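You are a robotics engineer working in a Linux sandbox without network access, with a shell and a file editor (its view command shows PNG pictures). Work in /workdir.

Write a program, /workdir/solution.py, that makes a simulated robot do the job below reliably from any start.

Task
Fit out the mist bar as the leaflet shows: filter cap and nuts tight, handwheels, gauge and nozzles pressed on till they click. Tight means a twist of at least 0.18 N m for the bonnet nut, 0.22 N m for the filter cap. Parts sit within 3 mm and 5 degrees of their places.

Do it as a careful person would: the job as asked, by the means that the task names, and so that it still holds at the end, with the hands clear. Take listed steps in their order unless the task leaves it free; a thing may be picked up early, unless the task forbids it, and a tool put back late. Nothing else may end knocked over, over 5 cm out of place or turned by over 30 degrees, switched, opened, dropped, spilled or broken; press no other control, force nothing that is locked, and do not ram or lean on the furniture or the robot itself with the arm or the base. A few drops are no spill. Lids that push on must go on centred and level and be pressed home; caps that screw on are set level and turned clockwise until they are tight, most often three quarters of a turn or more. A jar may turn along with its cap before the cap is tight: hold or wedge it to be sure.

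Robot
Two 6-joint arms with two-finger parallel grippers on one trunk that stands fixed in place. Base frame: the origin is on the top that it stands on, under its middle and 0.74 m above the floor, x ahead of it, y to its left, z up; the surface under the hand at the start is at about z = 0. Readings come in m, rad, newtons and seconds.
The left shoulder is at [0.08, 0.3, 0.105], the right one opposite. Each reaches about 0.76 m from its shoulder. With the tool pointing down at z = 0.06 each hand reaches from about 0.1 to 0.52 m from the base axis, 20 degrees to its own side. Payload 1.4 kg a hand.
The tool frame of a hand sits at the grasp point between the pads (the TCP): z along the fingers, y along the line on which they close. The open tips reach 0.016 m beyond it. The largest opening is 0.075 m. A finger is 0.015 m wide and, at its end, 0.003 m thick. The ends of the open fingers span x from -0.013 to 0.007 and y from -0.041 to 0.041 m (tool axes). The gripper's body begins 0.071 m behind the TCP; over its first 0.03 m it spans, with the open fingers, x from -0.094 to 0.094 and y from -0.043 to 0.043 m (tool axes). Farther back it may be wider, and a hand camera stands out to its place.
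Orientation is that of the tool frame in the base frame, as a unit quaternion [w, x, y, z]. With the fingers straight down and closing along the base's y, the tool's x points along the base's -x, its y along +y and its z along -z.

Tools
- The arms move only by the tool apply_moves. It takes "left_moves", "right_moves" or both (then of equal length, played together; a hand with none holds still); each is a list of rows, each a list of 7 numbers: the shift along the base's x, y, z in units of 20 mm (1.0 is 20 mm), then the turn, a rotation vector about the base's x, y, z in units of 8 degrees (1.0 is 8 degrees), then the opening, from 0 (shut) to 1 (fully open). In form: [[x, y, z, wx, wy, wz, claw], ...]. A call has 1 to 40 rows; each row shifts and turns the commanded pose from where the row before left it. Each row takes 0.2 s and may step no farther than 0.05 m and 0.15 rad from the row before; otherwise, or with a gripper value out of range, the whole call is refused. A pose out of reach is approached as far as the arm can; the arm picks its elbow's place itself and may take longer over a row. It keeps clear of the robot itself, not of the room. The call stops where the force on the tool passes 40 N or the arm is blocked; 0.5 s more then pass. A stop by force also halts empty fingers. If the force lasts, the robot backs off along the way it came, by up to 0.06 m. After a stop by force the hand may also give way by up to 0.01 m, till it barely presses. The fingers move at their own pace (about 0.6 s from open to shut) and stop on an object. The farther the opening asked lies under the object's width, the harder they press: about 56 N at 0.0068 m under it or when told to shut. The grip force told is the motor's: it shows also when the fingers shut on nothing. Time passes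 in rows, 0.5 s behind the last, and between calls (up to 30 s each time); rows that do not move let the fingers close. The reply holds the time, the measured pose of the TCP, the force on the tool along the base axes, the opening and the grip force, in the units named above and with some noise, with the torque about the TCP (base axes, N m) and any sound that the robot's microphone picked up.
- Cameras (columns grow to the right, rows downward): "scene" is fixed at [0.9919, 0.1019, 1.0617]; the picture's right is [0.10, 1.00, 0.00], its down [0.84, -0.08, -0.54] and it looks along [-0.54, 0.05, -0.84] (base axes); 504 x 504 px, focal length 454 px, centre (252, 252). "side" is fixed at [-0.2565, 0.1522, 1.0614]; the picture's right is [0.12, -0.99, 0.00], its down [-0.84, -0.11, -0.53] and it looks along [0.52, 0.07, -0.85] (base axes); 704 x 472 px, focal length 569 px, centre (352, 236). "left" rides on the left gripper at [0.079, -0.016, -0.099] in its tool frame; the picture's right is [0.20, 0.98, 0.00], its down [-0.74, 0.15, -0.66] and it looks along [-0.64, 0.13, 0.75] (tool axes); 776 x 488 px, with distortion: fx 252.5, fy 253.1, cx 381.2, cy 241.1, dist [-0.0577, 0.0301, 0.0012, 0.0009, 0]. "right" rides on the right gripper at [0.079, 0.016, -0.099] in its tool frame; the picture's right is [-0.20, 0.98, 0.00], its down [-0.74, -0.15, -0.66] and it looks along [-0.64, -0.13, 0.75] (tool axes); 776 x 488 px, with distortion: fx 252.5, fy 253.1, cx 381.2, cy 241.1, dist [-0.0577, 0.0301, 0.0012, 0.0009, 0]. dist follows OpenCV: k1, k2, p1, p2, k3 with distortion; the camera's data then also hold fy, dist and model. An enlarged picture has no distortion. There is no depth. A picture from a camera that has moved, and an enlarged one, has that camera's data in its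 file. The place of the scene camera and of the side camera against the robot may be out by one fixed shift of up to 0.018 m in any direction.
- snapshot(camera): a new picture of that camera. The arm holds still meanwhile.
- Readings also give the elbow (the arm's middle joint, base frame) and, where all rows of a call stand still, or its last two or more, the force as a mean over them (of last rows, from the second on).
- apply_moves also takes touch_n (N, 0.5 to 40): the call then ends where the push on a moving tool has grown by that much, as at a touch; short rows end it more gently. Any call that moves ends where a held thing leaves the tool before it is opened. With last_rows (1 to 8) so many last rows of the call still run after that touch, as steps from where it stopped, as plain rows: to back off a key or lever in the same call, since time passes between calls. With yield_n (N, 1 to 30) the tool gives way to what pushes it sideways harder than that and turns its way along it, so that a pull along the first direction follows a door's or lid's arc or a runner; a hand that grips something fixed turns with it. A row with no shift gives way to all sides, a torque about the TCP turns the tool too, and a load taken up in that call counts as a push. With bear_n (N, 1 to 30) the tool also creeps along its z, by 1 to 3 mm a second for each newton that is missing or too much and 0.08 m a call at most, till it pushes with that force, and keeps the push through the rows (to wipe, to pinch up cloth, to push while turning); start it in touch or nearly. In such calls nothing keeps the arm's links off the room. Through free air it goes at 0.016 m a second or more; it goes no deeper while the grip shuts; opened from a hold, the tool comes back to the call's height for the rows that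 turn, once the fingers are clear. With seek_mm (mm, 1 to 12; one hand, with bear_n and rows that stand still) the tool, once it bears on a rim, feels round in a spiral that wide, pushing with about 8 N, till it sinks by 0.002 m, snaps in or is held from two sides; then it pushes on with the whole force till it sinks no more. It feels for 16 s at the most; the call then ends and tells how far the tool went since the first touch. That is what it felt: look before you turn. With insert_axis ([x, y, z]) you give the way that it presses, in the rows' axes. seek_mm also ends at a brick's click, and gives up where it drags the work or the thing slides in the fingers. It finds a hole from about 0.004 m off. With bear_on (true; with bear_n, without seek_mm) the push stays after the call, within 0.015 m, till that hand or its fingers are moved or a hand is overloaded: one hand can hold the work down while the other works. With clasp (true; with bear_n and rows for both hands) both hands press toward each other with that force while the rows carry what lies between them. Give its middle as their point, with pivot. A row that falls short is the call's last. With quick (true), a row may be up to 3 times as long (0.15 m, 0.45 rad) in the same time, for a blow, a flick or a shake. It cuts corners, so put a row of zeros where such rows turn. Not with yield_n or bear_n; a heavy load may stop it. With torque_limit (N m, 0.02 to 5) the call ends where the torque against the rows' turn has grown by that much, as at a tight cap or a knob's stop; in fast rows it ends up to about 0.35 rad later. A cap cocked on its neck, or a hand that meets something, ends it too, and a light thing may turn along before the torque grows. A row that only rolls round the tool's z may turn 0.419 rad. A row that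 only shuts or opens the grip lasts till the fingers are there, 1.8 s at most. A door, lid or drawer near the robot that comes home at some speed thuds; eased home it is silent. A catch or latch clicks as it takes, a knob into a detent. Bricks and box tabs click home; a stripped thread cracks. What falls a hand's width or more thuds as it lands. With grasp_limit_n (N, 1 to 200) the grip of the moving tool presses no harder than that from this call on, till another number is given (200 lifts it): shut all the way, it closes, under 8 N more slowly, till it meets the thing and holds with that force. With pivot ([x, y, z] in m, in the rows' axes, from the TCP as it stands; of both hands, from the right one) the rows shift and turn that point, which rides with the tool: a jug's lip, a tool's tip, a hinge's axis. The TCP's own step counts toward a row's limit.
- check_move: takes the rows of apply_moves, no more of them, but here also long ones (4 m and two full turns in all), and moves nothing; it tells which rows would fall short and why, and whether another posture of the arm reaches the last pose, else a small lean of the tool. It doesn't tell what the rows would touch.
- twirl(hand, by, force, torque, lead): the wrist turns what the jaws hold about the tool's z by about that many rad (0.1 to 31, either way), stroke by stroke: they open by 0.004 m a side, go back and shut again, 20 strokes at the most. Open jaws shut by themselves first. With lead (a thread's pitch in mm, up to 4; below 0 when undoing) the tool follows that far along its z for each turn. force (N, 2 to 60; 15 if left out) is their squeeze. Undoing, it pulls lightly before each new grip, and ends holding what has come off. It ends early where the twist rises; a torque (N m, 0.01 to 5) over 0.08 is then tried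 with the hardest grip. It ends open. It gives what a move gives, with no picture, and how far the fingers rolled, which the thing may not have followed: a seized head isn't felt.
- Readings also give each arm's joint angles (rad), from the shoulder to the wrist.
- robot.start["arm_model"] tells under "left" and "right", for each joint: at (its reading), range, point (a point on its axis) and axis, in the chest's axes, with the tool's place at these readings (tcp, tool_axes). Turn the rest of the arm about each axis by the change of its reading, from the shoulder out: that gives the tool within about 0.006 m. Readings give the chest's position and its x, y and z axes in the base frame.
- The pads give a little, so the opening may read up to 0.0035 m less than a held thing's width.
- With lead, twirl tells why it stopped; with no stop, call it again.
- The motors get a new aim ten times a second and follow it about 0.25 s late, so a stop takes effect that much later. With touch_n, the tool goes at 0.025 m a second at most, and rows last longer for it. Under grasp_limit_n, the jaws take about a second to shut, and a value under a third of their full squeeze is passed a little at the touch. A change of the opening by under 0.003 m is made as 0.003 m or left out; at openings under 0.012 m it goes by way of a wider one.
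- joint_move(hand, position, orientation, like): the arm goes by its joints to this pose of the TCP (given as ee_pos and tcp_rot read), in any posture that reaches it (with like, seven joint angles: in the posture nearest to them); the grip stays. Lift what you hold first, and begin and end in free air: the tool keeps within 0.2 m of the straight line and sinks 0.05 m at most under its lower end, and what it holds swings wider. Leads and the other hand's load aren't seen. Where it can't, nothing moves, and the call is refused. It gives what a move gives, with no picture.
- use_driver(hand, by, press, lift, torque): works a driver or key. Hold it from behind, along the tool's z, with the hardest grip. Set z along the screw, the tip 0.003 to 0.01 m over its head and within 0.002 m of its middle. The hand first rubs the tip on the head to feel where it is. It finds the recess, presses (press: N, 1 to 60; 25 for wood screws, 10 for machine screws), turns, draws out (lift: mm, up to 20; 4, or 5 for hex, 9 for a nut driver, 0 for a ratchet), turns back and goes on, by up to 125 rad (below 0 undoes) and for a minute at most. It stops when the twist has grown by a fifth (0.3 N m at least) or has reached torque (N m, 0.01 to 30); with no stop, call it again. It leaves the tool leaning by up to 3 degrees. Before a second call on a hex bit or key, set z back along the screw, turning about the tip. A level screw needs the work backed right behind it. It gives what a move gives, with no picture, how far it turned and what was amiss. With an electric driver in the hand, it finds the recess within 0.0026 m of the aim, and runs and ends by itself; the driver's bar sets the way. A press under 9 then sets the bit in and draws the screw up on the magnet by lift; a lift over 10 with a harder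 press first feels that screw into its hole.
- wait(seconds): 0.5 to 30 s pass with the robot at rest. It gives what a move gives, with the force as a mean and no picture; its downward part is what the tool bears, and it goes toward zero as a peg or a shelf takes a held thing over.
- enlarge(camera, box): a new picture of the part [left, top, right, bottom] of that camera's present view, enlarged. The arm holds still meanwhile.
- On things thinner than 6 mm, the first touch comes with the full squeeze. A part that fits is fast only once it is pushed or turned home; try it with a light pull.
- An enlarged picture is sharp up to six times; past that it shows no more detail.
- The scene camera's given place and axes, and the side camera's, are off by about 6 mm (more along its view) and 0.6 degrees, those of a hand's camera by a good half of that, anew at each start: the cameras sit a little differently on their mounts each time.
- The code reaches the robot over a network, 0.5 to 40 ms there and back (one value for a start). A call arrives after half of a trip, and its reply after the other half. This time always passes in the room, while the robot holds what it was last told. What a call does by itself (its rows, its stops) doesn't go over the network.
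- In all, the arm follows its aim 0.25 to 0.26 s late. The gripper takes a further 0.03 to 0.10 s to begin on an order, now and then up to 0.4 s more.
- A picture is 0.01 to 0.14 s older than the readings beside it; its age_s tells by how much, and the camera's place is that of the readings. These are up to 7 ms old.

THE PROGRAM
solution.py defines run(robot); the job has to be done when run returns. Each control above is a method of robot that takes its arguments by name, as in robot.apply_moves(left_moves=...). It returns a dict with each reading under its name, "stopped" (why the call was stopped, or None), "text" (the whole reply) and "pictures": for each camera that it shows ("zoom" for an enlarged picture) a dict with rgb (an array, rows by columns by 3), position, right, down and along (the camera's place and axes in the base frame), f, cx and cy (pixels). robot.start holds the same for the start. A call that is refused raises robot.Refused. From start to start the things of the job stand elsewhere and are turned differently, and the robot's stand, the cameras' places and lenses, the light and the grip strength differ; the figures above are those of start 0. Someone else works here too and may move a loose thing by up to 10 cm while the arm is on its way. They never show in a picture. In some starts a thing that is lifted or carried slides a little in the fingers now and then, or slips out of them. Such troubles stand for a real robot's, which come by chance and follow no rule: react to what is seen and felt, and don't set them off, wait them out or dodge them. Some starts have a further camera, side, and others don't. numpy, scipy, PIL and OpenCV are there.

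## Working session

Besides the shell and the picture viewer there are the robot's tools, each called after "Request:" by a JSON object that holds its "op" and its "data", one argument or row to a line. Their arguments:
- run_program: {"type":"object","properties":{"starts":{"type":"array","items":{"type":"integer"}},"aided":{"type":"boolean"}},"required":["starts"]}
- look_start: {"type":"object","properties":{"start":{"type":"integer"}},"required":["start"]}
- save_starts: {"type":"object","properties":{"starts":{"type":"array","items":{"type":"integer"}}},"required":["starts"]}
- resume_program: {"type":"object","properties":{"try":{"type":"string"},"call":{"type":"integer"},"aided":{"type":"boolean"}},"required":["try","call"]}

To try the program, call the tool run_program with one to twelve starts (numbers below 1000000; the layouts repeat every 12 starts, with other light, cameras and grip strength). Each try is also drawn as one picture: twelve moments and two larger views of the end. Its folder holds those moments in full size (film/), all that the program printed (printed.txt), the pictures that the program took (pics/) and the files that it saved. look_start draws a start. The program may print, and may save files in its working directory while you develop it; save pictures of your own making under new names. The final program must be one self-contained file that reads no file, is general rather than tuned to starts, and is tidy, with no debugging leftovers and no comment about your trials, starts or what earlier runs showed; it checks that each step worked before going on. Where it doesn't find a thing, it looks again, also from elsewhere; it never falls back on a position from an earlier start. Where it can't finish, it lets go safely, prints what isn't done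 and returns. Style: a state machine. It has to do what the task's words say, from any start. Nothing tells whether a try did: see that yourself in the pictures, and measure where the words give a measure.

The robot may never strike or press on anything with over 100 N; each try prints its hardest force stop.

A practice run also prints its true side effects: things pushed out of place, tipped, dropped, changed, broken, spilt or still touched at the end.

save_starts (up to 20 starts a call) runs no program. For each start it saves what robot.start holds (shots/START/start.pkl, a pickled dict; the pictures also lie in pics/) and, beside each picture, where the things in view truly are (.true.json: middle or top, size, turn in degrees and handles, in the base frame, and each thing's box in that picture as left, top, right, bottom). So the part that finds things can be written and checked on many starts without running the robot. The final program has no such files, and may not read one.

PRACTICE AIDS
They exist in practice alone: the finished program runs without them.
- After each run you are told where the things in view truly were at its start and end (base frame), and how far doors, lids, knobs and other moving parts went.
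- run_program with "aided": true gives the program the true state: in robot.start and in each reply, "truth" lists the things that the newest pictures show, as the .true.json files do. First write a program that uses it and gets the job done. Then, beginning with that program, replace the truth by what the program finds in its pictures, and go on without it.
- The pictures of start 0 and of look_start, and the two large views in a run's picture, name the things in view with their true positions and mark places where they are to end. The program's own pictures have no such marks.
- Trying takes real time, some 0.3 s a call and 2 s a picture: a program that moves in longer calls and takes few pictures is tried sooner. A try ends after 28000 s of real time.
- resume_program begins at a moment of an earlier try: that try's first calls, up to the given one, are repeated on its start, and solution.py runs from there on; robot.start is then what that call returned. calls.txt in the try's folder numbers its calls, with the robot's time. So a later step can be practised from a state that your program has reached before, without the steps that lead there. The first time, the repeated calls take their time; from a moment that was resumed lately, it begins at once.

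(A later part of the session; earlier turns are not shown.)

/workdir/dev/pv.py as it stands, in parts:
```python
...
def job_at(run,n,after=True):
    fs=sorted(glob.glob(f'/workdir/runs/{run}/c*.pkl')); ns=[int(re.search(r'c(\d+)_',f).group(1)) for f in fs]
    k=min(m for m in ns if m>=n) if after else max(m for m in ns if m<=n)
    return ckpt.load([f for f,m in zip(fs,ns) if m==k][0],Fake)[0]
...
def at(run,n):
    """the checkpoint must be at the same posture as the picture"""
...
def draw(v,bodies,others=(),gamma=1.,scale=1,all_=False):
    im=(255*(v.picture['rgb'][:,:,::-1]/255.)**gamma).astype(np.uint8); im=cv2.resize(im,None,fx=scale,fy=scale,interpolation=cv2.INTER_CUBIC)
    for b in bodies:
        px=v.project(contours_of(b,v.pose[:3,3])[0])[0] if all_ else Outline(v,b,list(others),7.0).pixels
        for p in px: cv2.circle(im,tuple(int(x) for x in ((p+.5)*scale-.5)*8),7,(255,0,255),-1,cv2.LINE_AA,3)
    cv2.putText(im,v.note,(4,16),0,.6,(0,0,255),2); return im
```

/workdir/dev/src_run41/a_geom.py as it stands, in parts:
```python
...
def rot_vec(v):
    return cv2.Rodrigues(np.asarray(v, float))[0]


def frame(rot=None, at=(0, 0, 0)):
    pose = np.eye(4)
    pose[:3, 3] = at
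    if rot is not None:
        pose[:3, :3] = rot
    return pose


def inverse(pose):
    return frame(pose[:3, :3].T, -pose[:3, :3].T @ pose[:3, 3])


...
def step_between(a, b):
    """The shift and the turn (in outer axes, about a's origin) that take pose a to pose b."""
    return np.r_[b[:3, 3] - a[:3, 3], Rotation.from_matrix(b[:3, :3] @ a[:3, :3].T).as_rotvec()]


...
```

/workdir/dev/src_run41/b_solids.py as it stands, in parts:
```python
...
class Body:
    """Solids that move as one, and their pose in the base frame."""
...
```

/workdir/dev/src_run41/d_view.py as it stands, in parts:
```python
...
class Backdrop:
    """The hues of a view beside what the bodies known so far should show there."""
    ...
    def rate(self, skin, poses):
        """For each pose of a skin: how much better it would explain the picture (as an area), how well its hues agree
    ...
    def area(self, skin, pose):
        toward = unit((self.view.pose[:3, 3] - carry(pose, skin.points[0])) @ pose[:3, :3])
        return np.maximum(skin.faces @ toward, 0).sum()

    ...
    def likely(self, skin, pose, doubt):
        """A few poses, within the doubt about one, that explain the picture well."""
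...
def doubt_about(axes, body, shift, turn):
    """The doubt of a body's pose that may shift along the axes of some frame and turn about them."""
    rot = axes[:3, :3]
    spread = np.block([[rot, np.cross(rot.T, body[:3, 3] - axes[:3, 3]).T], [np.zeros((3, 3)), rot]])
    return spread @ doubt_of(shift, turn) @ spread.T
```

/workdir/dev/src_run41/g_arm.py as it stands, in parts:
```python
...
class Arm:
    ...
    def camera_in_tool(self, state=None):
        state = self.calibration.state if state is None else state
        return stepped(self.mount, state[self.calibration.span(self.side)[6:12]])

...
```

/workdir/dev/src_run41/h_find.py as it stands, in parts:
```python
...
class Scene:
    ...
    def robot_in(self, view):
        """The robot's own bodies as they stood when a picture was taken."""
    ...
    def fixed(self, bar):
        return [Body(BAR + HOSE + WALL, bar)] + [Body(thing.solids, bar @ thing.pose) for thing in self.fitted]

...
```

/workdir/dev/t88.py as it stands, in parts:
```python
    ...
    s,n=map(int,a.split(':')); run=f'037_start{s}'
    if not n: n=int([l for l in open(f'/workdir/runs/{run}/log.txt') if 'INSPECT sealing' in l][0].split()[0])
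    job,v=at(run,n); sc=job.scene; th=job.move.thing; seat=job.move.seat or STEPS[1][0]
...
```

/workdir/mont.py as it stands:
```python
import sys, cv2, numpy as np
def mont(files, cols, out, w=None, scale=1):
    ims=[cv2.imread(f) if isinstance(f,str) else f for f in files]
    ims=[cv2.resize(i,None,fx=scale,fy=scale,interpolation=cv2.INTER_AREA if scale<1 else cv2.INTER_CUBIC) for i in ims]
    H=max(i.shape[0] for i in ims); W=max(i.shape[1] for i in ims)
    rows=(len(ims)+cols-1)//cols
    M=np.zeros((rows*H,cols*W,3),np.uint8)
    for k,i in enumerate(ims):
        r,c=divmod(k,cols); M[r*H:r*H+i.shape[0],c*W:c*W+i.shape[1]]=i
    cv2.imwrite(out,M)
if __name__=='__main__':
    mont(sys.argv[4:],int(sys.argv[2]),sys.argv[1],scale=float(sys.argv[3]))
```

```bash
cd /workdir && grep -a -H -E "^[0-9]+ +held ([2-9]|1[0-9]) |held 1 0\.[0-5]|held 1 0 " runs/041_start*/log.txt | sed 's/runs.041_start//; s/.log.txt//' | cut -c1-150 | head -70; cat dev/pv.py; cat dev/lg.sh; cat dev/t87.py
```

```text
24:818 t1700 held 1 0.53 73 [-0.2 -0.2 -0.2 -4.4 -0.2 2.6]
24:1036 t2037 held 1 0.48 55 [-0.2 0.2 -1.5 -3.3 -2.7 -6.4]
24:1128 t2216 held 1 0.45 53 [0.8 -0. -0.4 -3.4 4.2 -4.7]
24:1224 t2401 held 1 0.48 55 [-0.3 0.4 -1.2 -2.9 1.5 -7.5]
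24:1232 t2414 held 1 0.38 45 [0.7 -0.7 1.3 3.3 8.2 8.4]
25:585 t1089 held 1 0.5 66 [-0.2 0.1 0.3 -2. -8.7 -0.2]
25:682 t1318 held 1 0.5 67 [-0.1 0. 0.2 -0.9 -5.5 0. ]
25:780 t1546 held 1 0.56 73 [-0.3 -0. 0.5 -2.9 -8.1 -0.2]
25:1255 t2379 held 1 0.16 9 [1.1 -0.1 0.2 -2.5 0.7 -2.2]
25:1258 t2391 held 1 0.54 39 [0.3 0.2 0. -4.4 -10.5 -3.9]
26:1127 t2173 held 1 0.49 59 [-0.3 0.7 -2.1 -5.3 -15.7 -9.9]
26:1131 t2188 held 1 0.57 77 [0.5 -0.6 -0.6 4.4 -2. 8. ]
26:1133 t2190 held 1 0.57 76 [0.1 -0. -0.1 0.3 0.8 0.6]
26:1207 t2303 held 1 0.52 71 [0.7 -0.3 -2.2 1.4 -7.6 2.4]
26:1210 t2315 held 1 0.56 77 [0.8 0.1 -0.8 -1.5 -2.9 -2.6]
26:1272 t2414 held 1 0.39 43 [-0.2 0.3 0.4 -2.3 3. -5.9]
26:1367 t2571 held 1 0.52 73 [-0.2 -0.3 0.5 5.1 1.1 -1.3]
27:1182 t2262 held 1 0.55 79 [0.6 0.3 -0. -0.6 -2.5 -0.3]
28:675 t1322 held 1 0.53 71 [0.4 -0.1 -1. -0.3 -19.6 0.1]
28:1013 t1986 held 1 0.57 72 [-0.2 0.3 0.1 -6.6 -7.6 2.6]
28:1015 t1989 held 1 0.58 75 [0. -0.1 -0.1 1.2 -0.4 -0.5]
28:1050 t2046 held 1 0.48 58 [-0.6 -0.9 -0.8 7.7 -10.7 14.1]
29:93 t240 held 1 0.5 67 [1.4 0.3 -1.7 -1.8 -5.8 -4.2]
29:1124 t2160 held 1 0.32 20 [1.1 -0.6 0.2 8.4 9. 7.5]
29:1153 t2207 held 1 0.59 90 [1.2 0.2 0.1 4.2 -9. -0.9]
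29:1183 t2253 held 1 0.57 71 [-0.1 -0.2 0. 3.6 -2.8 -1.8]
29:1197 t2268 held 1 0.54 67 [-0. -0.4 0. 6.2 -1.2 -3.2]
30:508 t929 held 1 0.56 72 [-0. -0.1 0.1 3.7 -4.1 0.2]
30:610 t1160 held 1 0.57 75 [-0.2 -0.1 0.3 6.5 -4.9 0.4]
30:715 t1405 held 1 0.51 67 [-0.1 -0. 0.2 -2. -10.3 -0.1]
30:814 t1633 held 1 0.49 64 [-0.1 -0. 0.2 0.7 -4.6 0. ]
30:1194 t2299 held 1 0.54 71 [0.9 0.6 -1.9 -4.3 0.5 -7.3]
30:1276 t2443 held 1 0.36 36 [-0.6 0.1 -1.2 -3. 7. -4. ]
30:1278 t2451 held 1 0.56 60 [-1.3 0.1 -1.3 -2. -5.7 -3.2]
30:1300 t2488 held 1 0.57 87 [-0.2 -0. 0. 3.9 -18.3 0. ]
30:1345 t2556 held 1 0.43 49 [0.9 0.4 -0.3 -4.4 -2.3 -5.1]
30:1347 t2565 held 1 0.59 67 [1. 0.3 -0.4 -2.4 -4. -2.7]
31:637 t1172 held 1 0.57 70 [1.2 -0.1 -1.3 4.4 49.7 -0.5]
31:746 t1420 held 1 0.46 61 [-0.1 -0. 0.1 -3.4 -7.8 -0.2]
31:844 t1646 held 1 0.56 75 [-0.3 0.2 0.4 -5.7 -2.5 -0.5]
31:846 t1649 held 1 0.48 65 [-0.2 -0. 0.3 -3.5 -12.8 -0.3]
31:1151 t2194 held 1 0.51 45 [-0.2 0.3 -1.3 -2.5 -6.4 -2.6]
31:1154 t2202 held 1 0.53 46 [0.2 -0.9 -1. 7.6 -7.8 8.1]
31:1170 t2219 held 1 0.58 51 [0.5 0.1 0.1 -1.5 6.5 -1.6]
31:1172 t2221 held 1 0.58 50 [0.7 1.6 1.1 -14.5 16.2 -15.6]
31:1329 t2469 held 1 0.58 65 [-0.1 -0.7 -1.1 1.4 -7.8 0.9]
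31:1401 t2589 held 1 0.48 56 [-0.2 0.3 -0.9 -1.3 -1.1 -3.5]
31:1403 t2598 held 1 0.59 71 [1.4 -0.4 -1.3 2. -4.3 5.2]
32:1011 t1990 held 1 0.53 58 [0.6 -0.2 -0.7 12.8 -4.6 -12.7]
32:1014 t1997 held 1 0.58 63 [0.5 -0.1 -0.2 1.6 19.6 -1.6]
32:1091 t2108 held 1 0.47 53 [0.6 0.1 -0.8 -1.2 -4.1 -2.2]
32:1160 t2229 held 1 0.53 36 [-0.2 -0.3 0. 3. -2.4 2.2]
33:1052 t2088 held 1 0.46 60 [0.2 -0.4 -0.4 2.9 17.6 7.1]
33:1093 t2170 held 1 0.55 45 [-0.6 1.1 -0.8 -13.1 -20.4 -14.4]
33:1120 t2224 held 1 0.58 84 [-0.1 0. 0.1 -0.7 0.3 0.1]
34:851 t1750 held 1 0.56 73 [-0.2 0.2 -0.7 5.9 2.7 -1.8]
34:1106 t2216 held 1 0.57 68 [4. -0.4 -0.7 12.2 25.2 -0.6]
34:1324 t2536 held 1 0.53 70 [1.7 1.5 -0.7 -7.9 -0.1 -15.9]
35:496 t902 held 1 0.57 69 [-0.1 0. 0.1 -4.7 -1.8 0.5]
35:1143 t2195 held 1 0.53 70 [-0.1 -0.1 -0.7 9.2 -0.4 -5.2]
35:1146 t2201 held 1 0.56 68 [0.1 -0. -0.1 3.5 3.9 -2. ]
35:1148 t2205 held 1 0.57 70 [0. 0. -0. 0.1 0.4 -0.1]
35:1383 t2588 held 1 0.54 77 [0. 0.1 -0. 1.3 1.4 1.6]
35:1417 t2637 held 1 0.56 44 [-0.1 -0.1 0.4 0.9 -0.1 -1.1]
35:1485 t2740 held 1 0.51 47 [-0.4 0.1 1.1 -3.2 -7.4 3.5]
"""Views of a run from its pics/ folder and checkpoints: at(run, n) -> job, view (the picture taken at call n)"""
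from t23 import *
import json,re,glob
from mont import mont
def job_at(run,n,after=True):
    fs=sorted(glob.glob(f'/workdir/runs/{run}/c*.pkl')); ns=[int(re.search(r'c(\d+)_',f).group(1)) for f in fs]
    k=min(m for m in ns if m>=n) if after else max(m for m in ns if m<=n)
    return ckpt.load([f for f,m in zip(fs,ns) if m==k][0],Fake)[0]
def pic_near(run,pose):
    best=None
    for f in sorted(glob.glob(f'/workdir/runs/{run}/pics/*_zoom.json')):
        j=json.load(open(f)); d=norm(np.array(j['position'])-pose[:3,3])+.1*norm(np.array(j['along'])-pose[:3,2])
        if best is None or d<best[0]-1e-9: best=(d,f,j)
    return best
def pics_of(run): return sorted(glob.glob(f'/workdir/runs/{run}/pics/*_zoom.png'))
def at(run,n):
    """the checkpoint must be at the same posture as the picture"""
    job=job_at(run,n); arm=job.move.arm; sc=job.scene
    shot_=cv2.resize(cv2.imread(sorted(glob.glob(f'/workdir/runs/{run}/s{n:04d}_*.jpg'))[0]),(97,61),interpolation=cv2.INTER_AREA).astype(float)
    raw=tool_pose(arm.side,arm.read)@arm.mount; c=[]
    for f in pics_of(run):
        j=json.load(open(f[:-3]+'json'))
        if norm(np.array(j['position'])-raw[:3,3])<.04: c.append((np.abs(cv2.resize(cv2.imread(f),(97,61),interpolation=cv2.INTER_AREA)-shot_).mean(),f,j))
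    _,f,j=min(c,key=lambda x:x[0]); j['rgb']=cv2.imread(f)[:,:,::-1]
    v=View(j,arm.camera(arm.read+arm.play)@(inverse(raw)@picture_pose(j) if norm(np.array(j['position'])-raw[:3,3])>.001 else np.eye(4))); v.arm,v.reading,v.gap,v.zoom=arm,arm.read+arm.play,arm.gap,j['f']/253; v.other_joints=sc.other(arm).joints; v.note=str(n)
    return job,v
def draw(v,bodies,others=(),gamma=1.,scale=1,all_=False):
    im=(255*(v.picture['rgb'][:,:,::-1]/255.)**gamma).astype(np.uint8); im=cv2.resize(im,None,fx=scale,fy=scale,interpolation=cv2.INTER_CUBIC)
    for b in bodies:
        px=v.project(contours_of(b,v.pose[:3,3])[0])[0] if all_ else Outline(v,b,list(others),7.0).pixels
        for p in px: cv2.circle(im,tuple(int(x) for x in ((p+.5)*scale-.5)*8),7,(255,0,255),-1,cv2.LINE_AA,3)
    cv2.putText(im,v.note,(4,16),0,.6,(0,0,255),2); return im
#!/bin/bash
# lg.sh RUN START from to [extra grep -v pattern]
awk -v a=$3 -v b=$4 '$1>=a && $1<=b' /workdir/runs/$1_start$2/log.txt | grep -v "^[0-9]* t[0-9]* > \|held 1 0.[6789]\| F [0-9]\| seat 0.[6-9]\|sight  $\| fitted \| bar 0.[789]\| twist ${5:+\\|$5}" | sed 's/ t[0-9]* / /' | cut -c1-140
from pv import *
import lib
def aim_view(run,n):
    job=ckpt.load(f'/workdir/runs/{run}/c{n-1:04d}_aim.pkl',Fake)[0]; sc=job.scene; arm=job.move.arm
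    raw=tool_pose(arm.side,arm.read)@arm.mount; shot_=cv2.resize(cv2.imread(f'/workdir/runs/{run}/s{n:04d}_pick.jpg'),(97,61),interpolation=cv2.INTER_AREA).astype(float); c=[]
    for f in pics_of(run):
        j=json.load(open(f[:-3]+'json'))
        if norm(np.array(j['position'])-raw[:3,3])<.006: c.append((np.abs(cv2.resize(cv2.imread(f),(97,61),interpolation=cv2.INTER_AREA)-shot_).mean(),f,j))
    _,f,j=min(c,key=lambda x:x[0]); j['rgb']=cv2.imread(f)[:,:,::-1]
    v=View(j,arm.camera(arm.read+arm.play)); v.arm,v.reading,v.gap,v.zoom=arm,arm.read+arm.play,arm.gap,j['f']/253; v.other_joints=sc.other(arm).joints
    return job,v
if __name__=='__main__':
    ims=[]
    for a in sys.argv[2:]:
        s,n=map(int,a.split(':')); job,v=aim_view(f'{sys.argv[1]}_start{s}',n); sc=job.scene; th=job.move.thing; b=th.middle
        calls=[]; lib.note=lambda *a: calls.append(a); sc.see_bar(v); ok=sc.find_again(v,th); v.note=f'{a} {ok} z{(carry(v.slip,b)-b)[2]*1e3:.0f}'
        print(v.note,(th.middle*1e3).round(),th.askew,' '.join(f'{c[3]:.2f}/{c[4]:.2f}' for c in calls))
        im=draw(v,[th],sc.robot_in(v),gamma=.8); c=np.clip(v.project(th.middle)[0][0],[220,165],[776-220,488-165]).astype(int); im=im[c[1]-165:c[1]+165,c[0]-220:c[0]+220].copy(); cv2.putText(im,v.note,(4,16),0,.6,(0,0,255),2); ims.append(im)
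    mont(ims,4,'/workdir/v/m.png')
```

```bash
cd /workdir && cat src/d_view.py
```

```text
# ---------------------------------------------------------------- pictures

class View:
    """An undistorted picture, the pose of the camera that took it, and by what angle that may be off."""

    def __init__(self, picture, pose):
        self.picture = picture
        self.height, self.width = picture["rgb"].shape[:2]
        self.f, self.centre = picture["f"], np.array([picture["cx"], picture["cy"]]) - 0.5
        self.pose, self.waver, self.slip = pose, 0.002, np.eye(4)

    def rgb(self):
        return self.picture["rgb"].astype(np.float32)

    def project(self, points):
        local = carry(inverse(self.pose), np.atleast_2d(points))
        return local[:, :2] / np.maximum(local[:, 2:], 1e-3) * self.f + self.centre, local[:, 2]

    def rays(self, pixels):
        local = np.c_[(np.atleast_2d(pixels) - self.centre) / self.f, np.ones(len(np.atleast_2d(pixels)))]
        return local / np.linalg.norm(local, axis=1)[:, None] @ self.pose[:3, :3].T

    def on_level(self, pixels, height):
        rays = self.rays(pixels)
        return self.pose[:3, 3] + rays * ((height - self.pose[2, 3]) / np.minimum(rays[:, 2], -1e-3))[:, None]

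    def shows(self, pixels, rim=3):
        return ((pixels > rim) & (pixels < np.array([self.width, self.height]) - 1 - rim)).all(-1)

    def read(self, pixels, image=None):
        grid = pixels.reshape(len(pixels), -1, 2).astype(np.float32)
        found = cv2.remap(self.rgb if image is None else image, grid, None, cv2.INTER_LINEAR, borderMode=cv2.BORDER_REPLICATE)
        return found.reshape(*pixels.shape[:-1], -1)

    def cast(self, pixels, bodies):
        """Distance, paint and number of the body that each pixel should show (-1 for the table)."""
        rays, eye = self.rays(pixels), self.pose[:3, 3]
        run = np.where(rays[:, 2] < -0.02, -eye[2] / np.minimum(rays[:, 2], -0.02), 9.0)
        paint, owner = np.where(run < 9, PAINT["table"], PAINT["unknown"]), np.full(len(rays), -1)
        for number, body in enumerate(bodies):
            for solid in body.solids:
                pose = body.pose @ solid.pose
                toward = carry(pose, solid.middle) - eye
                near = np.flatnonzero(rays @ toward >= math.sqrt(max(toward @ toward - solid.reach ** 2, 0)) - (norm(toward) < solid.reach))
                if len(near):
                    far, painted = solid.hit((eye - pose[:3, 3]) @ pose[:3, :3], rays[near] @ pose[:3, :3])
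                    first = far < run[near] + 8 * MM * (owner[near] < 0)
                    near = near[first]
                    run[near], paint[near], owner[near] = far[first], painted[first], number
        return run, paint, owner


def hues_of(rgb):
    """The hue of each pixel, once the table's colour has been brought to its usual one."""
    r, g, b = np.moveaxis(rgb, -1, 0)
    table = (g > 1.05 * r) & (g > 1.05 * b) & (b > 0.6 * g) & (g > 70)
    tone = np.median(rgb[table][::7], 0) if table.mean() > 0.04 else np.array([143, 168, 134])
    h, s, v = np.moveaxis(cv2.cvtColor((rgb * ([152, 180, 143] / tone)).astype(np.float32), cv2.COLOR_RGB2HSV), -1, 0)
    rules = [("green", (h > 105) & (h < 175) & (s > 0.36) & (v > 40)), ("table", (h > 72) & (h < 160) & (s > 0.1) & (v > 60)),
             ("blue", (h > 200) & (h < 245) & (s > 0.42) & (v > 70)), ("red", ((h > 340) | (h < 11)) & (s > 0.35) & (v > 60)),
             ("orange", (h < 32) & (s > 0.55) & (v > 60)), ("yellow", (h < 72) & (s > 0.55) & (v > 50)),
             ("wood", (h < 50) & (s > 0.25) & (v > 70)), ("yellow", (h < 72) & (s > 0.3) & (v > 70)), ("dark", v < 115), ("grey", v < 185)]
    return np.select([rule for _, rule in rules], [HUES.index(hue) for hue, _ in rules], HUES.index("white"))


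class Backdrop:
    """The hues of a view beside what the bodies known so far should show there."""

    GRAIN = 3

    def __init__(self, view, bodies):
        self.view, self.hues = view, hues_of(view.rgb)
        columns, rows = (np.arange(-(-size // self.GRAIN)) * self.GRAIN + 1.0 for size in (view.width, view.height))
        self.pixels = np.stack(np.meshgrid(columns, rows), -1)
        self.far, self.paint, _ = (a.reshape(self.pixels.shape[:2]) for a in view.cast(self.pixels.reshape(-1, 2), bodies))

    def add(self, body, kind):
        (middle,), (depth,) = self.view.project(carry(body.pose, kind.middle))
        size = 2.5 * kind.reach * self.view.f / max(depth - kind.reach, 1e-3)
        near = np.nonzero((np.abs(self.pixels - middle) < size).all(-1))
        if len(near[0]):
            far, paint, owner = self.view.cast(self.pixels[near], [body])
            first = (owner == 0) & (far < self.far[near] + 5 * MM)
            near = tuple(index[first] for index in near)
            self.far[near], self.paint[near] = far[first], paint[first]

    def rate(self, skin, poses):
        """For each pose of a skin: how much better it would explain the picture (as an area), how well its hues agree
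        (up to 1), and which share of it is in sight."""
        eye = self.view.pose[:3, 3]
        local = np.einsum("nji,nj->ni", poses[:, :3, :3], eye - poses[:, :3, 3])
        far = np.linalg.norm(local[:, None] - skin.points, axis=-1)
        area = np.maximum(local @ skin.faces.T - (skin.points * skin.faces).sum(1), 0) / far * (far.mean() / far.mean(1, keepdims=True)) ** 2
        points = skin.points @ np.swapaxes(poses[:, :3, :3], 1, 2) + poses[:, None, :3, 3]
        pixels, depth = self.view.project(points.reshape(-1, 3))
        shown = (self.view.shows(pixels, 0) & (depth > 0.02)).reshape(area.shape)
        u, v = np.moveaxis(np.where(shown[..., None], pixels.reshape(*area.shape, 2) + 0.5, 0).astype(int), -1, 0)
        cell, hues = (v // self.GRAIN, u // self.GRAIN), self.hues[v, u]
        seen = area * (shown & (far < self.far[cell] + 8 * MM))
        agree = (seen * LIKENESS[skin.paint, hues]).sum(1)
        gain = (agree - (seen * LIKENESS[self.paint[cell], hues]).sum(1)) / 2
        return gain, agree / (seen.sum(1) + 1e-12), seen.sum(1) / (area.sum(1) + 1e-12)

    def area(self, skin, pose):
        toward = unit((self.view.pose[:3, 3] - carry(pose, skin.points[0])) @ pose[:3, :3])
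        return np.maximum(skin.faces @ toward, 0).sum()

    def slide(self, skin, pose, reach, turn=0.0, about=(0, 0, 0)):
        """Slides and turns a pose on its level to where it explains the picture best."""
        moves = np.array(list(itertools.product((0, -1, 1, -2, 2), (0, -1, 1, -2, 2), (0, -1, 1) if turn else (0,)))) / [2, 2, 1]
        for share in (1, 0.5, 0.25, 0.12):
            rots, pivot = turns(2, moves[:, 2] * turn * share), carry(pose, about)
            poses = frames(rots, pivot - rots @ pivot + moves * [1, 1, 0] * reach * share) @ pose
            pose = poses[np.argmax(self.rate(skin, poses)[0])]
        return pose

    def likely(self, skin, pose, doubt):
        """A few poses, within the doubt about one, that explain the picture well."""
        chance, area, firmness = np.random.default_rng(0), self.area(skin, pose), np.linalg.inv(doubt)

        def best(steps, count):
            gain = self.rate(skin, np.array([stepped(pose, step) for step in steps]))[0]
            return steps[np.argsort(0.01 * area * (steps @ firmness * steps).sum(1) - gain)[:count]]

        steps = best(chance.multivariate_normal(np.zeros(6), doubt, 300), 3)
        return [stepped(pose, best(chance.multivariate_normal(step, doubt / 12, 80), 1)[0]) for step in steps]

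    def spots(self, hue, least):
        """The pixel, the half width and the place of each unexplained spot of a hue that is at least that wide."""
        strange = (LIKENESS[self.paint, hue] < 0).astype(np.uint8)
        strange = cv2.erode(strange, np.ones((2, 2), np.uint8)).repeat(self.GRAIN, 0).repeat(self.GRAIN, 1)
        mask = ((self.hues == hue) & strange[:self.view.height, :self.view.width]).astype(np.uint8)
        inside = cv2.distanceTransform(cv2.morphologyEx(mask, cv2.MORPH_CLOSE, np.ones((3, 3), np.uint8)), cv2.DIST_L2, 3)
        count, labels, boxes, _ = cv2.connectedComponentsWithStats((inside > 1).astype(np.uint8))
        for label in range(1, count):
            left, top, width, height = boxes[label, :4]
            box = np.s_[top:top + height, left:left + width]
            v, u = np.add(np.unravel_index(np.argmax(inside[box] * (labels[box] == label)), (height, width)), (top, left))
            far = self.far[v // self.GRAIN, u // self.GRAIN]
            place = self.view.pose[:3, 3] + self.view.rays([u, v])[0] * far
            size = inside[v, u] * self.view.project(place)[1][0] / self.view.f
            if size > least and far < 0.75:
                yield np.array([u, v], float), size, place


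class Outline:
    """The edges that a body should show in a view: where they are and how the colour changes across them."""

    def __init__(self, view, body, others, spacing=5.0):
        points, tangents = contours_of(body, view.pose[:3, 3])
        pixels, depth = view.project(points)
        along = view.project(points + tangents * 0.1)[0] - pixels
        length = np.maximum(np.linalg.norm(along, axis=1), 1e-9)
        stride = np.clip(np.round(spacing / (10 * length)), 1, 6).astype(int)
        index = np.flatnonzero(view.shows(pixels) & (depth > 0.02) & (np.arange(len(points)) % stride == 0))
        across = along[index, ::-1] * [1, -1] / length[index, None]
        run, paint, owner = view.cast(np.r_[pixels[index] - 0.7 * across, pixels[index] + 0.7 * across], [body] + others)
        run, paint, owner = run.reshape(2, -1), paint.reshape(2, -1), owner.reshape(2, -1)
        far = np.linalg.norm(points[index] - view.pose[:3, 3], axis=1)
        slack = 1.5 * MM + 3 * far / view.f
        seen = (owner == 0).any(0) & ((run > far - slack - 4 * MM * (owner == 0)) | (owner < 0)).all(0)
        change = PALETTE[paint[1]] - PALETTE[paint[0]]
        keep = seen & (np.linalg.norm(change, axis=1) > 35) & (paint != PAINT["unknown"]).all(0)
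        self.index, self.across, self.change, self.paint = index[keep], across[keep], change[keep], paint[:, keep]
        self.points, self.pixels = points[self.index], pixels[self.index]
        self.weight = np.minimum(10 * length[self.index] * stride[self.index] / spacing, 1.0)

    def response(self, before, after):
        """How well a step between two colours agrees with the change expected at each point (0 to 1)."""
        shape = (len(self.change),) + (1,) * (before.ndim - 2) + (3,)
        expected = self.change.reshape(shape)
        size = np.linalg.norm(expected, axis=-1)
        step = after - before
        agree = np.maximum((step * expected).sum(-1) / size, 0)
        return agree ** 3 / np.maximum((step * step).sum(-1), 1) / size

    def best_shift(self, view, reach):
        """The shift in the picture, within a reach in pixels, at which the outline as a whole fits best."""
        step = max(1.0, reach / 12)
        image = cv2.GaussianBlur(view.rgb, (0, 0), 0.7 * step)
        span = np.arange(-12, 13) * step
        shifts = np.stack(np.meshgrid(span, span), -1).reshape(-1, 2)
        shifts = shifts[np.linalg.norm(shifts, axis=1) <= reach]
        at, across = self.pixels[:, None] + shifts, self.across[:, None] * (1 + step)
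        fit = np.minimum(self.response(view.read(at - across, image), view.read(at + across, image)), 0.6)
        return shifts[np.argmax(self.weight @ fit * (1 - 0.15 * (shifts ** 2).sum(1) / reach ** 2))]

    def search(self, view, reach):
        """How far across the outline the picture's edge lies at each point, and how clear it is."""
        span = np.arange(-math.ceil(reach) - 2, math.ceil(reach) + 3)
        at = self.pixels[:, None] + self.across[:, None] * span[:, None]
        side = self.across[:, None, ::-1] * [1, -1]
        line = (view.read(at) + view.read(at + side) + view.read(at - side)) / 3
        fit = self.response(line[:, :-2], line[:, 2:])
        inner = fit[:, 1:-1]
        peaks = np.where((inner >= fit[:, :-2]) & (inner > fit[:, 2:]), np.minimum(inner, 0.5), 0)
        best = np.argmax(peaks * np.exp(-0.5 * (span[2:-2] / reach) ** 2), axis=1)
        rows = np.arange(len(best))
        a, b, c = fit[rows, best], fit[rows, best + 1], fit[rows, best + 2]
        offset = span[2:-2][best] + np.clip(0.5 * (a - c) / np.minimum(a - 2 * b + c, -1e-6), -0.5, 0.5)
        return offset, np.clip((peaks[rows, best] - 0.06) / 0.14, 0, 1)


def contours_of(body, eye):
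    points, tangents = [], []
    for solid in body.solids:
        pose = body.pose @ solid.pose
        p, t = solid.contours((eye - pose[:3, 3]) @ pose[:3, :3])
        points.append(carry(pose, p))
        tangents.append(t @ pose[:3, :3].T)
    return np.concatenate(points), np.concatenate(tangents)


class Fit:
    """Moves a body till its outline lies on the picture's edges. `doubt` is the covariance of its
    pose beforehand (shift, then turn about its origin). Gives the pose, the share of the outline
    that was found (`match`) and what the picture alone tells about the pose (`knowledge`, an
    information matrix, and `evidence`, its product with the step from the pose beforehand)."""

    def __init__(self, view, body, others, doubt, reach, guess=None):
        self.pose, self.match, self.points, self.knowledge = body.pose, 0.0, 0, np.zeros((6, 6))
        self.evidence = np.zeros(6)
        moving, firmness = Body(body.solids, body.pose if guess is None else guess), np.linalg.inv(doubt)
        outline = Outline(view, moving, others)
        if len(outline.index) < 8:
            return
        scale = view.f / np.median(view.project(outline.points)[1])
        pixels = max(reach * scale, 2.0)
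        if pixels > 5:
            offset = outline.across @ outline.best_shift(view, pixels)
            self.solve(view, moving, body.pose, firmness, outline, offset, outline.weight, 2.0)
            pixels = max(pixels / 2.5, 4.0)
        for size in (pixels, pixels * 0.7, max(pixels * 0.4, 2.5), 2.5, 2.0):
            outline = Outline(view, moving, others)
            if len(outline.index) < 8:
                return
            offset, clear = outline.search(view, size)
            left = self.solve(view, moving, body.pose, firmness, outline, offset, clear * outline.weight, max(size / 3, 0.7))
        good = clear * (np.abs(left) < max(1.2, 0.5 * MM * scale))
        self.pose, self.points = moving.pose, float(outline.weight @ good)
        self.match = self.points / outline.weight.sum()
        self.outline, self.left, self.clear = outline, left, clear

    def solve(self, view, moving, start, firmness, outline, offset, weight, spread):
        pixels, depth = view.project(outline.points)
        pull = np.c_[outline.across, -((pixels - view.centre) * outline.across).sum(1) / view.f]
        pull = pull * (view.f / depth)[:, None] @ view.pose[:3, :3].T
        slope = np.c_[pull, np.cross(outline.points - moving.pose[:3, 3], pull)]
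        done, step = step_between(start, moving.pose), np.zeros(6)
        trust = weight / max(1.0, math.sqrt(weight.sum() / 20)) / max(spread, 0.15 * MM * view.f / np.median(depth)) ** 2
        for _ in range(5):
            robust = trust / (1 + ((offset - slope @ step) / spread) ** 2) ** 1.5
            self.knowledge = slope.T @ (slope * robust[:, None])
            step = np.linalg.solve(self.knowledge + firmness, slope.T @ (robust * offset) - firmness @ done)
        self.evidence = (self.knowledge + firmness) @ (done + step)
        moving.pose = stepped(moving.pose, step)
        return offset - slope @ step


def doubt_of(shift, turn):
    return np.diag(np.r_[np.broadcast_to(shift, 3), np.broadcast_to(turn, 3)] ** 2)


def doubt_about(axes, body, shift, turn):
    """The doubt of a body's pose that may shift along the axes of some frame and turn about them."""
    rot = axes[:3, :3]
    spread = np.block([[rot, np.cross(rot.T, body[:3, 3] - axes[:3, 3]).T], [np.zeros((3, 3)), rot]])
    return spread @ doubt_of(shift, turn) @ spread.T
```

```bash
cd /workdir && grep -a -H -E " held ([2-9]|1[0-9]) " runs/041_start*/log.txt runs/037_start*/log.txt runs/039_start*/log.txt 2>/dev/null | sed 's/runs.0//; s/_start/ /; s/.log.txt//' | cut -c1-150 | head -70; awk '$1>=158 && $1<=168' runs/041_start24/log.txt | cut -c1-200; ls runs/041_start24 | grep -E "^(c|s)01[56]"
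```

```text
41 24:162 t338 held 3 0.91 18 [4.8 -0.1 4.6 -18.5 14.4 -30.2]
41 24:167 t345 held 4 0.58 30 [3. -0.1 -11.8 210.3 14.5 136.2]
41 24:974 t1935 held 3 0.84 40 [-6.1 11.4 -2.5 -188.8 -34.5 268.4]
41 24:1125 t2207 held 2 0.49 57 [2.2 0.7 -2. -5.3 30.8 -11. ]
41 25:1146 t2196 held 4 0.59 79 [1.4 -0.3 -3. 0.9 5.7 1.3]
41 26:155 t303 held 2 0.93 109 [9.6 9.3 11.9 -578.1 -19. 506.9]
41 26:1335 t2512 held 2 0.48 66 [1.8 -0.1 -1.6 0.1 15.1 0.2]
41 27:577 t1094 held 2 0.64 86 [0.2 0.1 -0.4 -7.9 0.9 -0.3]
41 27:1225 t2333 held 3 0.11 9 [6.4 -23.6 7.5 439.2 111.1 -3.5]
41 27:1227 t2342 held 3 0.4 67 [0.9 43.9 -5. -502.1 -21.3 -423.7]
41 28:1197 t2286 held 4 0.4 30 [5.6 2.1 -0.3 -18. 36.4 -22.6]
41 29:459 t874 held 3 0.84 172 [6.4 0.1 13.2 2.6 12.8 -1.5]
41 30:460 t850 held 3 0.68 127 [5.8 0. 2.6 0.4 30.2 -1. ]
41 31:140 t267 held 3 0.91 26 [2.8 0.1 7.3 81.8 6.6 42.4]
41 31:145 t278 held 2 0.76 38 [-3. -0.2 -5. -30.1 -7.5 -22.7]
41 31:639 t1176 held 4 0.64 88 [-1.5 0.2 1.7 -7.9 -58.5 0.9]
41 32:687 t1320 held 2 0.61 82 [0.1 -0. -0. 4.4 -3.6 0.3]
41 32:1156 t2217 held 4 0.39 31 [1.8 -0.6 16.7 8.3 102.1 4.4]
41 32:1158 t2225 held 4 0.51 35 [-0.5 -1.7 6.7 21.9 14.3 16. ]
41 33:71 t198 held 4 0.84 194 [4.2 -1.7 3.8 24.2 9.3 -10.3]
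41 33:161 t328 held 4 0.95 118 [8.5 6.7 10.6 -498.2 -18.6 408.2]
37 12:281 t600 held 4 0.95 196 [5.5 -0.9 13.5 11.1 5.4 -2.8]
37 14:130 t247 held 2 0.93 132 [10.4 -4.  8.1 248.6 16. -303.2]
37 14:207 t346 held 4 0.6 45 [-0.1 0.2 2.7 10.6 -57.3 -1.8]
37 14:209 t350 held 2 0.69 57 [0.3 0.1 -0.6 -2.1 118.2 1.6]
37 14:824 t1648 held 2 0.56 76 [-1.3 0.1 1.2 -3.1 -59.9 -0.1]
37 14:1251 t2426 held 4 0.54 66 [3.7 -0.8 -4.4 2.9 2.9 7.4]
37 14:1332 t2560 held 4 0.51 58 [2. -0.2 -5.5 2.2 -20.4 5.2]
37 15:1034 t2140 held 4 0.67 129 [3.3 38. -10.8 -434.3 -103.5 -454.5]
37 16:260 t517 held 4 0.95 172 [3.2 0.1 14.7 -0.1 6.5 0.1]
37 17:647 t1315 held 3 0.66 85 [1.2 -0.3 -0.8 11.9 34.9 -4.8]
37 17:850 t1644 held 2 0.26 39 [4.5 49.6 -4.6 -435.6 0.9 -601.2]
37 17:853 t1654 held 2 0.38 58 [8.4 48.5 -10.1 -404.1 -3. -613.4]
37 18:184 t344 held 4 0.64 29 [-0.3 0.3 -1.9 7.5 -67.9 -1.4]
37 18:186 t347 held 3 0.6 29 [-1.5 -0.2 4.9 -15.7 -26. 5.7]
37 18:190 t352 held 4 0.61 27 [1.7 -0.1 -3.4 12.3 80.2 -8.7]
37 18:627 t1294 held 4 0.59 82 [0.2 -0.1 -0.2 2.1 3.1 -0. ]
37 19:520 t908 held 3 0.69 43 [4.7 1.9 -4.9 -27.1 7.3 -16.7]
37 19:600 t1050 held 4 0.62 83 [-1.7 0.7 2. -2.9 -44.2 -0.2]
37 19:602 t1053 held 2 0.68 88 [1.3 -0. -2.1 -21. 29.5 6.7]
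37 19:1156 t2266 held 2 0.67 74 [-1.6 0.5 2.4 0.5 -24.8 2.5]
37 19:1217 t2363 held 3 0.52 71 [4.8 1.3 -3.1 -2.8 29.8 -6.3]
37 19:1222 t2382 held 2 0.58 75 [-1.2 -0.7 -1.8 4.3 -36.6 11.2]
37 19:1294 t2524 held 4 0.3 51 [5.7 63.3 18.9 -864.8 252.8 -598.8]
37 19:1297 t2534 held 2 0.31 57 [18.7 53.6 1.8 -755.9 213.4 -496.7]
37 19:1328 t2590 held 4 0.52 56 [2.3 -1.6 -1.2 14.8 35.7 30.3]
37 19:1330 t2598 held 4 0.64 68 [-0.2 -0.9 -2.4 5.9 -30.4 15.3]
37 19:1470 t2833 held 4 0.41 43 [1.7 -0.8 -4.8 9.9 -7.6 23.4]
37 20:1055 t2106 held 2 0.64 54 [-0.8 0.5 -0.3 -5.8 -23.6 -4.4]
37 21:123 t254 held 2 0.89 85 [10.8 7.3 10.4 -449.7 -7.3 480.4]
37 23:403 t748 held 3 0.51 89 [8.6 4.9 -1.2 -21.5 35.7 83.9]
37 23:1058 t2111 held 2 0.45 40 [6.4 -1. -0.4 32. 81.3 -11.1]
37 23:1062 t2122 held 3 0.44 57 [-3.8 0.3 -3.1 -14.8 -96.4 2.5]
37 23:1064 t2124 held 3 0.51 60 [-3.2 0.2 -3.5 -15.9 -87.6 0.4]
158 t334 ring tip [1. -0.5 -2.3] moved [0.5 0.9 0.5]
159 t334 > grasp
160 t336 gap 4.4 width 4.6 force 22.4 [0.2 -0. 0.2 0. -1.4 -0.1]
162 t338 held 3 0.91 18 [4.8 -0.1 4.6 -18.5 14.4 -30.2]
162 t338 sight  
162 t338 > bring
162 t338 > rethink
162 t338 rethink: cost 3.88 12.8
162 t338 > bring
164 t342 bar 0.75 73 slip [-0.1 1.1 -1.4]
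164 t342 > align
165 t342 held 1 0.9 18 [0.1 0. 0. -0.4 -2.2 1. ]
165 t342 seat 0.85 138 [0.2 -0.3 -0.3]
165 t342 sight [0.1 0.3 45.3 1.5 -0.9] TRUE [ 1. -3.] z[116. 123.] yaw -149.0 tilt 0
167 t345 held 4 0.58 30 [3. -0.1 -11.8 210.3 14.5 136.2]
167 t345 seat 0.83 49 [0.2 0.5 0.4]
167 t345 sight [6.8 -10.9 28.1 -4.9 22.4] TRUE [ 2. -4.] z[ 95. 102.] yaw -149.0 tilt 1
167 t345 > rethink
168 t348 rethink: cost inf 11.9
168 t348 > set_aside
168 t348 SET ASIDE
168 t348 > leave
168 t348 LEAVE
c0159_grasp.pkl
c0162_bring.pkl
c0162_rethink.pkl
c0164_align.pkl
c0167_rethink.pkl
c0168_leave.pkl
c0168_set_aside.pkl
s0159_tip.jpg
s0162_held.jpg
s0165_held.jpg
s0165_seat.jpg
s0167_held.jpg
s0167_seat.jpg
```

```bash
cd /workdir && cat > dev/t99.py <<'EOF'
"""t99.py RUN s:n ... : redo see_held on the view at call n, from the state before; prints all candidates"""
from pv import *
import lib
def held_view(run,n):
    job,v=at(run,n); before=job_at(run,n-1,after=False)
    return job,v,before
def prior_of(run,n):
    lines=[l for l in open(f'/workdir/runs/{run}/log.txt',errors='ignore') if l.startswith(f'{n} ') and ' held ' in l]
    l=lines[0]; step=np.array(l[l.index('[')+1:l.index(']')].split(),float)*1e-3; m,p=map(float,l.split()[4:6])
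    return step,m>.45 and p>15
if __name__=='__main__':
    ims=[]
    for a in sys.argv[2:]:
        s,n=map(int,a.split(':')); run=f'{sys.argv[1]}_start{s}'; job,v=at(run,n); sc=job.scene; arm=job.move.arm; held=job.move.thing; arm.held=held
        step,took=prior_of(run,n)
        if took: held.in_tool=frame(rot_vec(-step[3:])@held.in_tool[:3,:3],held.in_tool[:3,3]-step[:3])
        v.pose=inverse(job.slip)@v.pose
        tool=v.pose@inverse(arm.camera_in_tool()); others=sc.robot_in(v)[:-1]+sc.fixed(sc.bar)+[t for t in sc.loose if t is not held]
        pose,pinch=tool@held.in_tool,tool@frame(None,(0,0,.009)); slant=max(abs(job.move.pick.skew)/2,(15 if held.kind is RING else 2)*DEG)
        bd=Backdrop(v,others)
        fits=[Fit(v,Body(held.solids,pose),others,doubt_about(pinch,pose,np.array([1.5,.5,1.5])*MM,np.array([1,4,1])*DEG),3*MM)]
        doubt=doubt_about(pinch,pose,np.array([6,.7,6])*MM,[slant,14*DEG,slant])
        fits+=[Fit(v,Body(held.solids,pose),others,doubt,4*MM,g) for g in bd.likely(held.kind.skin,pose,doubt)]
        print(a,held.kind.name,'prior',np.round([x[0] for x in bd.rate(held.kind.skin,pose[None])],2))
        for f in fits:
            g,ag,se=[x[0] for x in bd.rate(held.kind.skin,f.pose[None])]
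            print('   %.2f %3d gain %.2f agree %.2f seen %.2f'%(f.match,f.points,g/bd.area(held.kind.skin,f.pose),ag,se),(step_between(held.in_tool,inverse(tool)@f.pose)*1e3).round(1))
        v.note=a; im=draw(v,[Body(held.solids,pose)],others,gamma=.8); ims.append(cv2.resize(im,None,fx=.8,fy=.8))
    mont(ims,3,'/workdir/v/m.png')
EOF
cd dev && python t99.py 041 24:162 24:167 31:140 31:145 26:155 33:161
```

```text
24:162 sealing ring prior [-0.    0.95  1.  ]
   0.48  14 gain 0.00 agree 1.00 seen 1.00 [ 1.   0.   0.6  5.  -0.4 -7.3]
   0.49  16 gain -0.04 agree 0.90 seen 1.00 [ 2.3 -0.  -0.4 36.3 18.8  5. ]
   0.80  15 gain -0.67 agree -0.60 seen 1.00 [ 6.1 -0.   3.7 -4.1 34.3 -6.7]
   0.47  15 gain -0.04 agree 0.90 seen 1.00 [ 2.3 -0.  -0.4 36.6 18.6  5.3]
24:167 sealing ring prior [-0.    0.22  1.  ]
   0.36  18 gain -0.32 agree 0.22 seen 1.00 [ 0.   0.   0.  -0.4  2.3  0.5]
   0.56  30 gain 0.25 agree 0.81 seen 0.99 [  3.5  -0.  -12.7 228.6   8.3 144.6]
   0.55  31 gain 0.25 agree 0.82 seen 0.98 [  3.1  -0.  -12.  213.   15.  138.1]
   0.36  18 gain -0.32 agree 0.22 seen 1.00 [ -0.2   0.1   0.4 -10.1   3.7  -5.8]
31:140 sealing ring prior [-0.    0.97  1.  ]
   0.34   8 gain -0.02 agree 0.96 seen 1.00 [  0.6  -0.1   0.7   4.7 -15.4  -7.3]
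   0.47  11 gain -0.07 agree 0.85 seen 1.00 [ 0.5 -0.2  2.2 42.  24.3 -8.7]
   0.91  26 gain -0.16 agree 0.63 seen 1.00 [ 2.8  0.1  7.3 81.9  6.6 42.3]
   0.73  16 gain -0.24 agree 0.44 seen 1.00 [ 5.6  0.   3.5  2.3 -0.6  7.6]
31:145 sealing ring prior [-0.    0.7   0.98]
   0.42  24 gain -0.13 agree 0.69 seen 0.98 [-0.1 -0.1  0.1  0.4  1.9  1. ]
   0.73  37 gain 0.35 agree 0.98 seen 0.97 [-3.2 -0.4 -4.7 -5.7 -6.4 -7. ]
   0.71  34 gain 0.35 agree 0.98 seen 0.97 [-3.3 -0.5 -4.3 13.8 -2.8  3.6]
   0.76  38 gain 0.29 agree 0.97 seen 0.97 [ -2.9  -0.2  -5.2 -27.7  -7.9 -18.8]
26:155 sealing ring prior [-0.   -0.11  0.97]
   0.23  20 gain -0.25 agree -0.10 seen 0.99 [ 0.8  0.7 -0.3  1.6 20.7  0.5]
   0.92 109 gain 0.51 agree 0.95 seen 0.78 [   9.6    9.3   11.9 -576.   -17.7  509.5]
   0.38  33 gain 0.49 agree 0.78 seen 0.88 [    3.2    11.6    22.1 -1384.7    -6.3   -74.2]
   0.47  53 gain 0.42 agree 0.88 seen 0.70 [  12.1    8.3   11.4 -576.7  -15.9  591. ]
33:161 sealing ring prior [-0.   -0.15  0.98]
   0.20  18 gain -0.28 agree -0.17 seen 0.98 [ 1.3  0.5  0.4 -3.6 -2.6  5.9]
   0.95 118 gain 0.50 agree 0.97 seen 0.89 [   8.5    6.7   10.6 -498.2  -18.6  408.2]
   0.95 118 gain 0.50 agree 0.97 seen 0.89 [   8.5    6.7   10.6 -498.2  -18.6  408.2]
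   0.95 118 gain 0.50 agree 0.97 seen 0.89 [   8.5    6.7   10.6 -498.2  -18.6  408.2]
```

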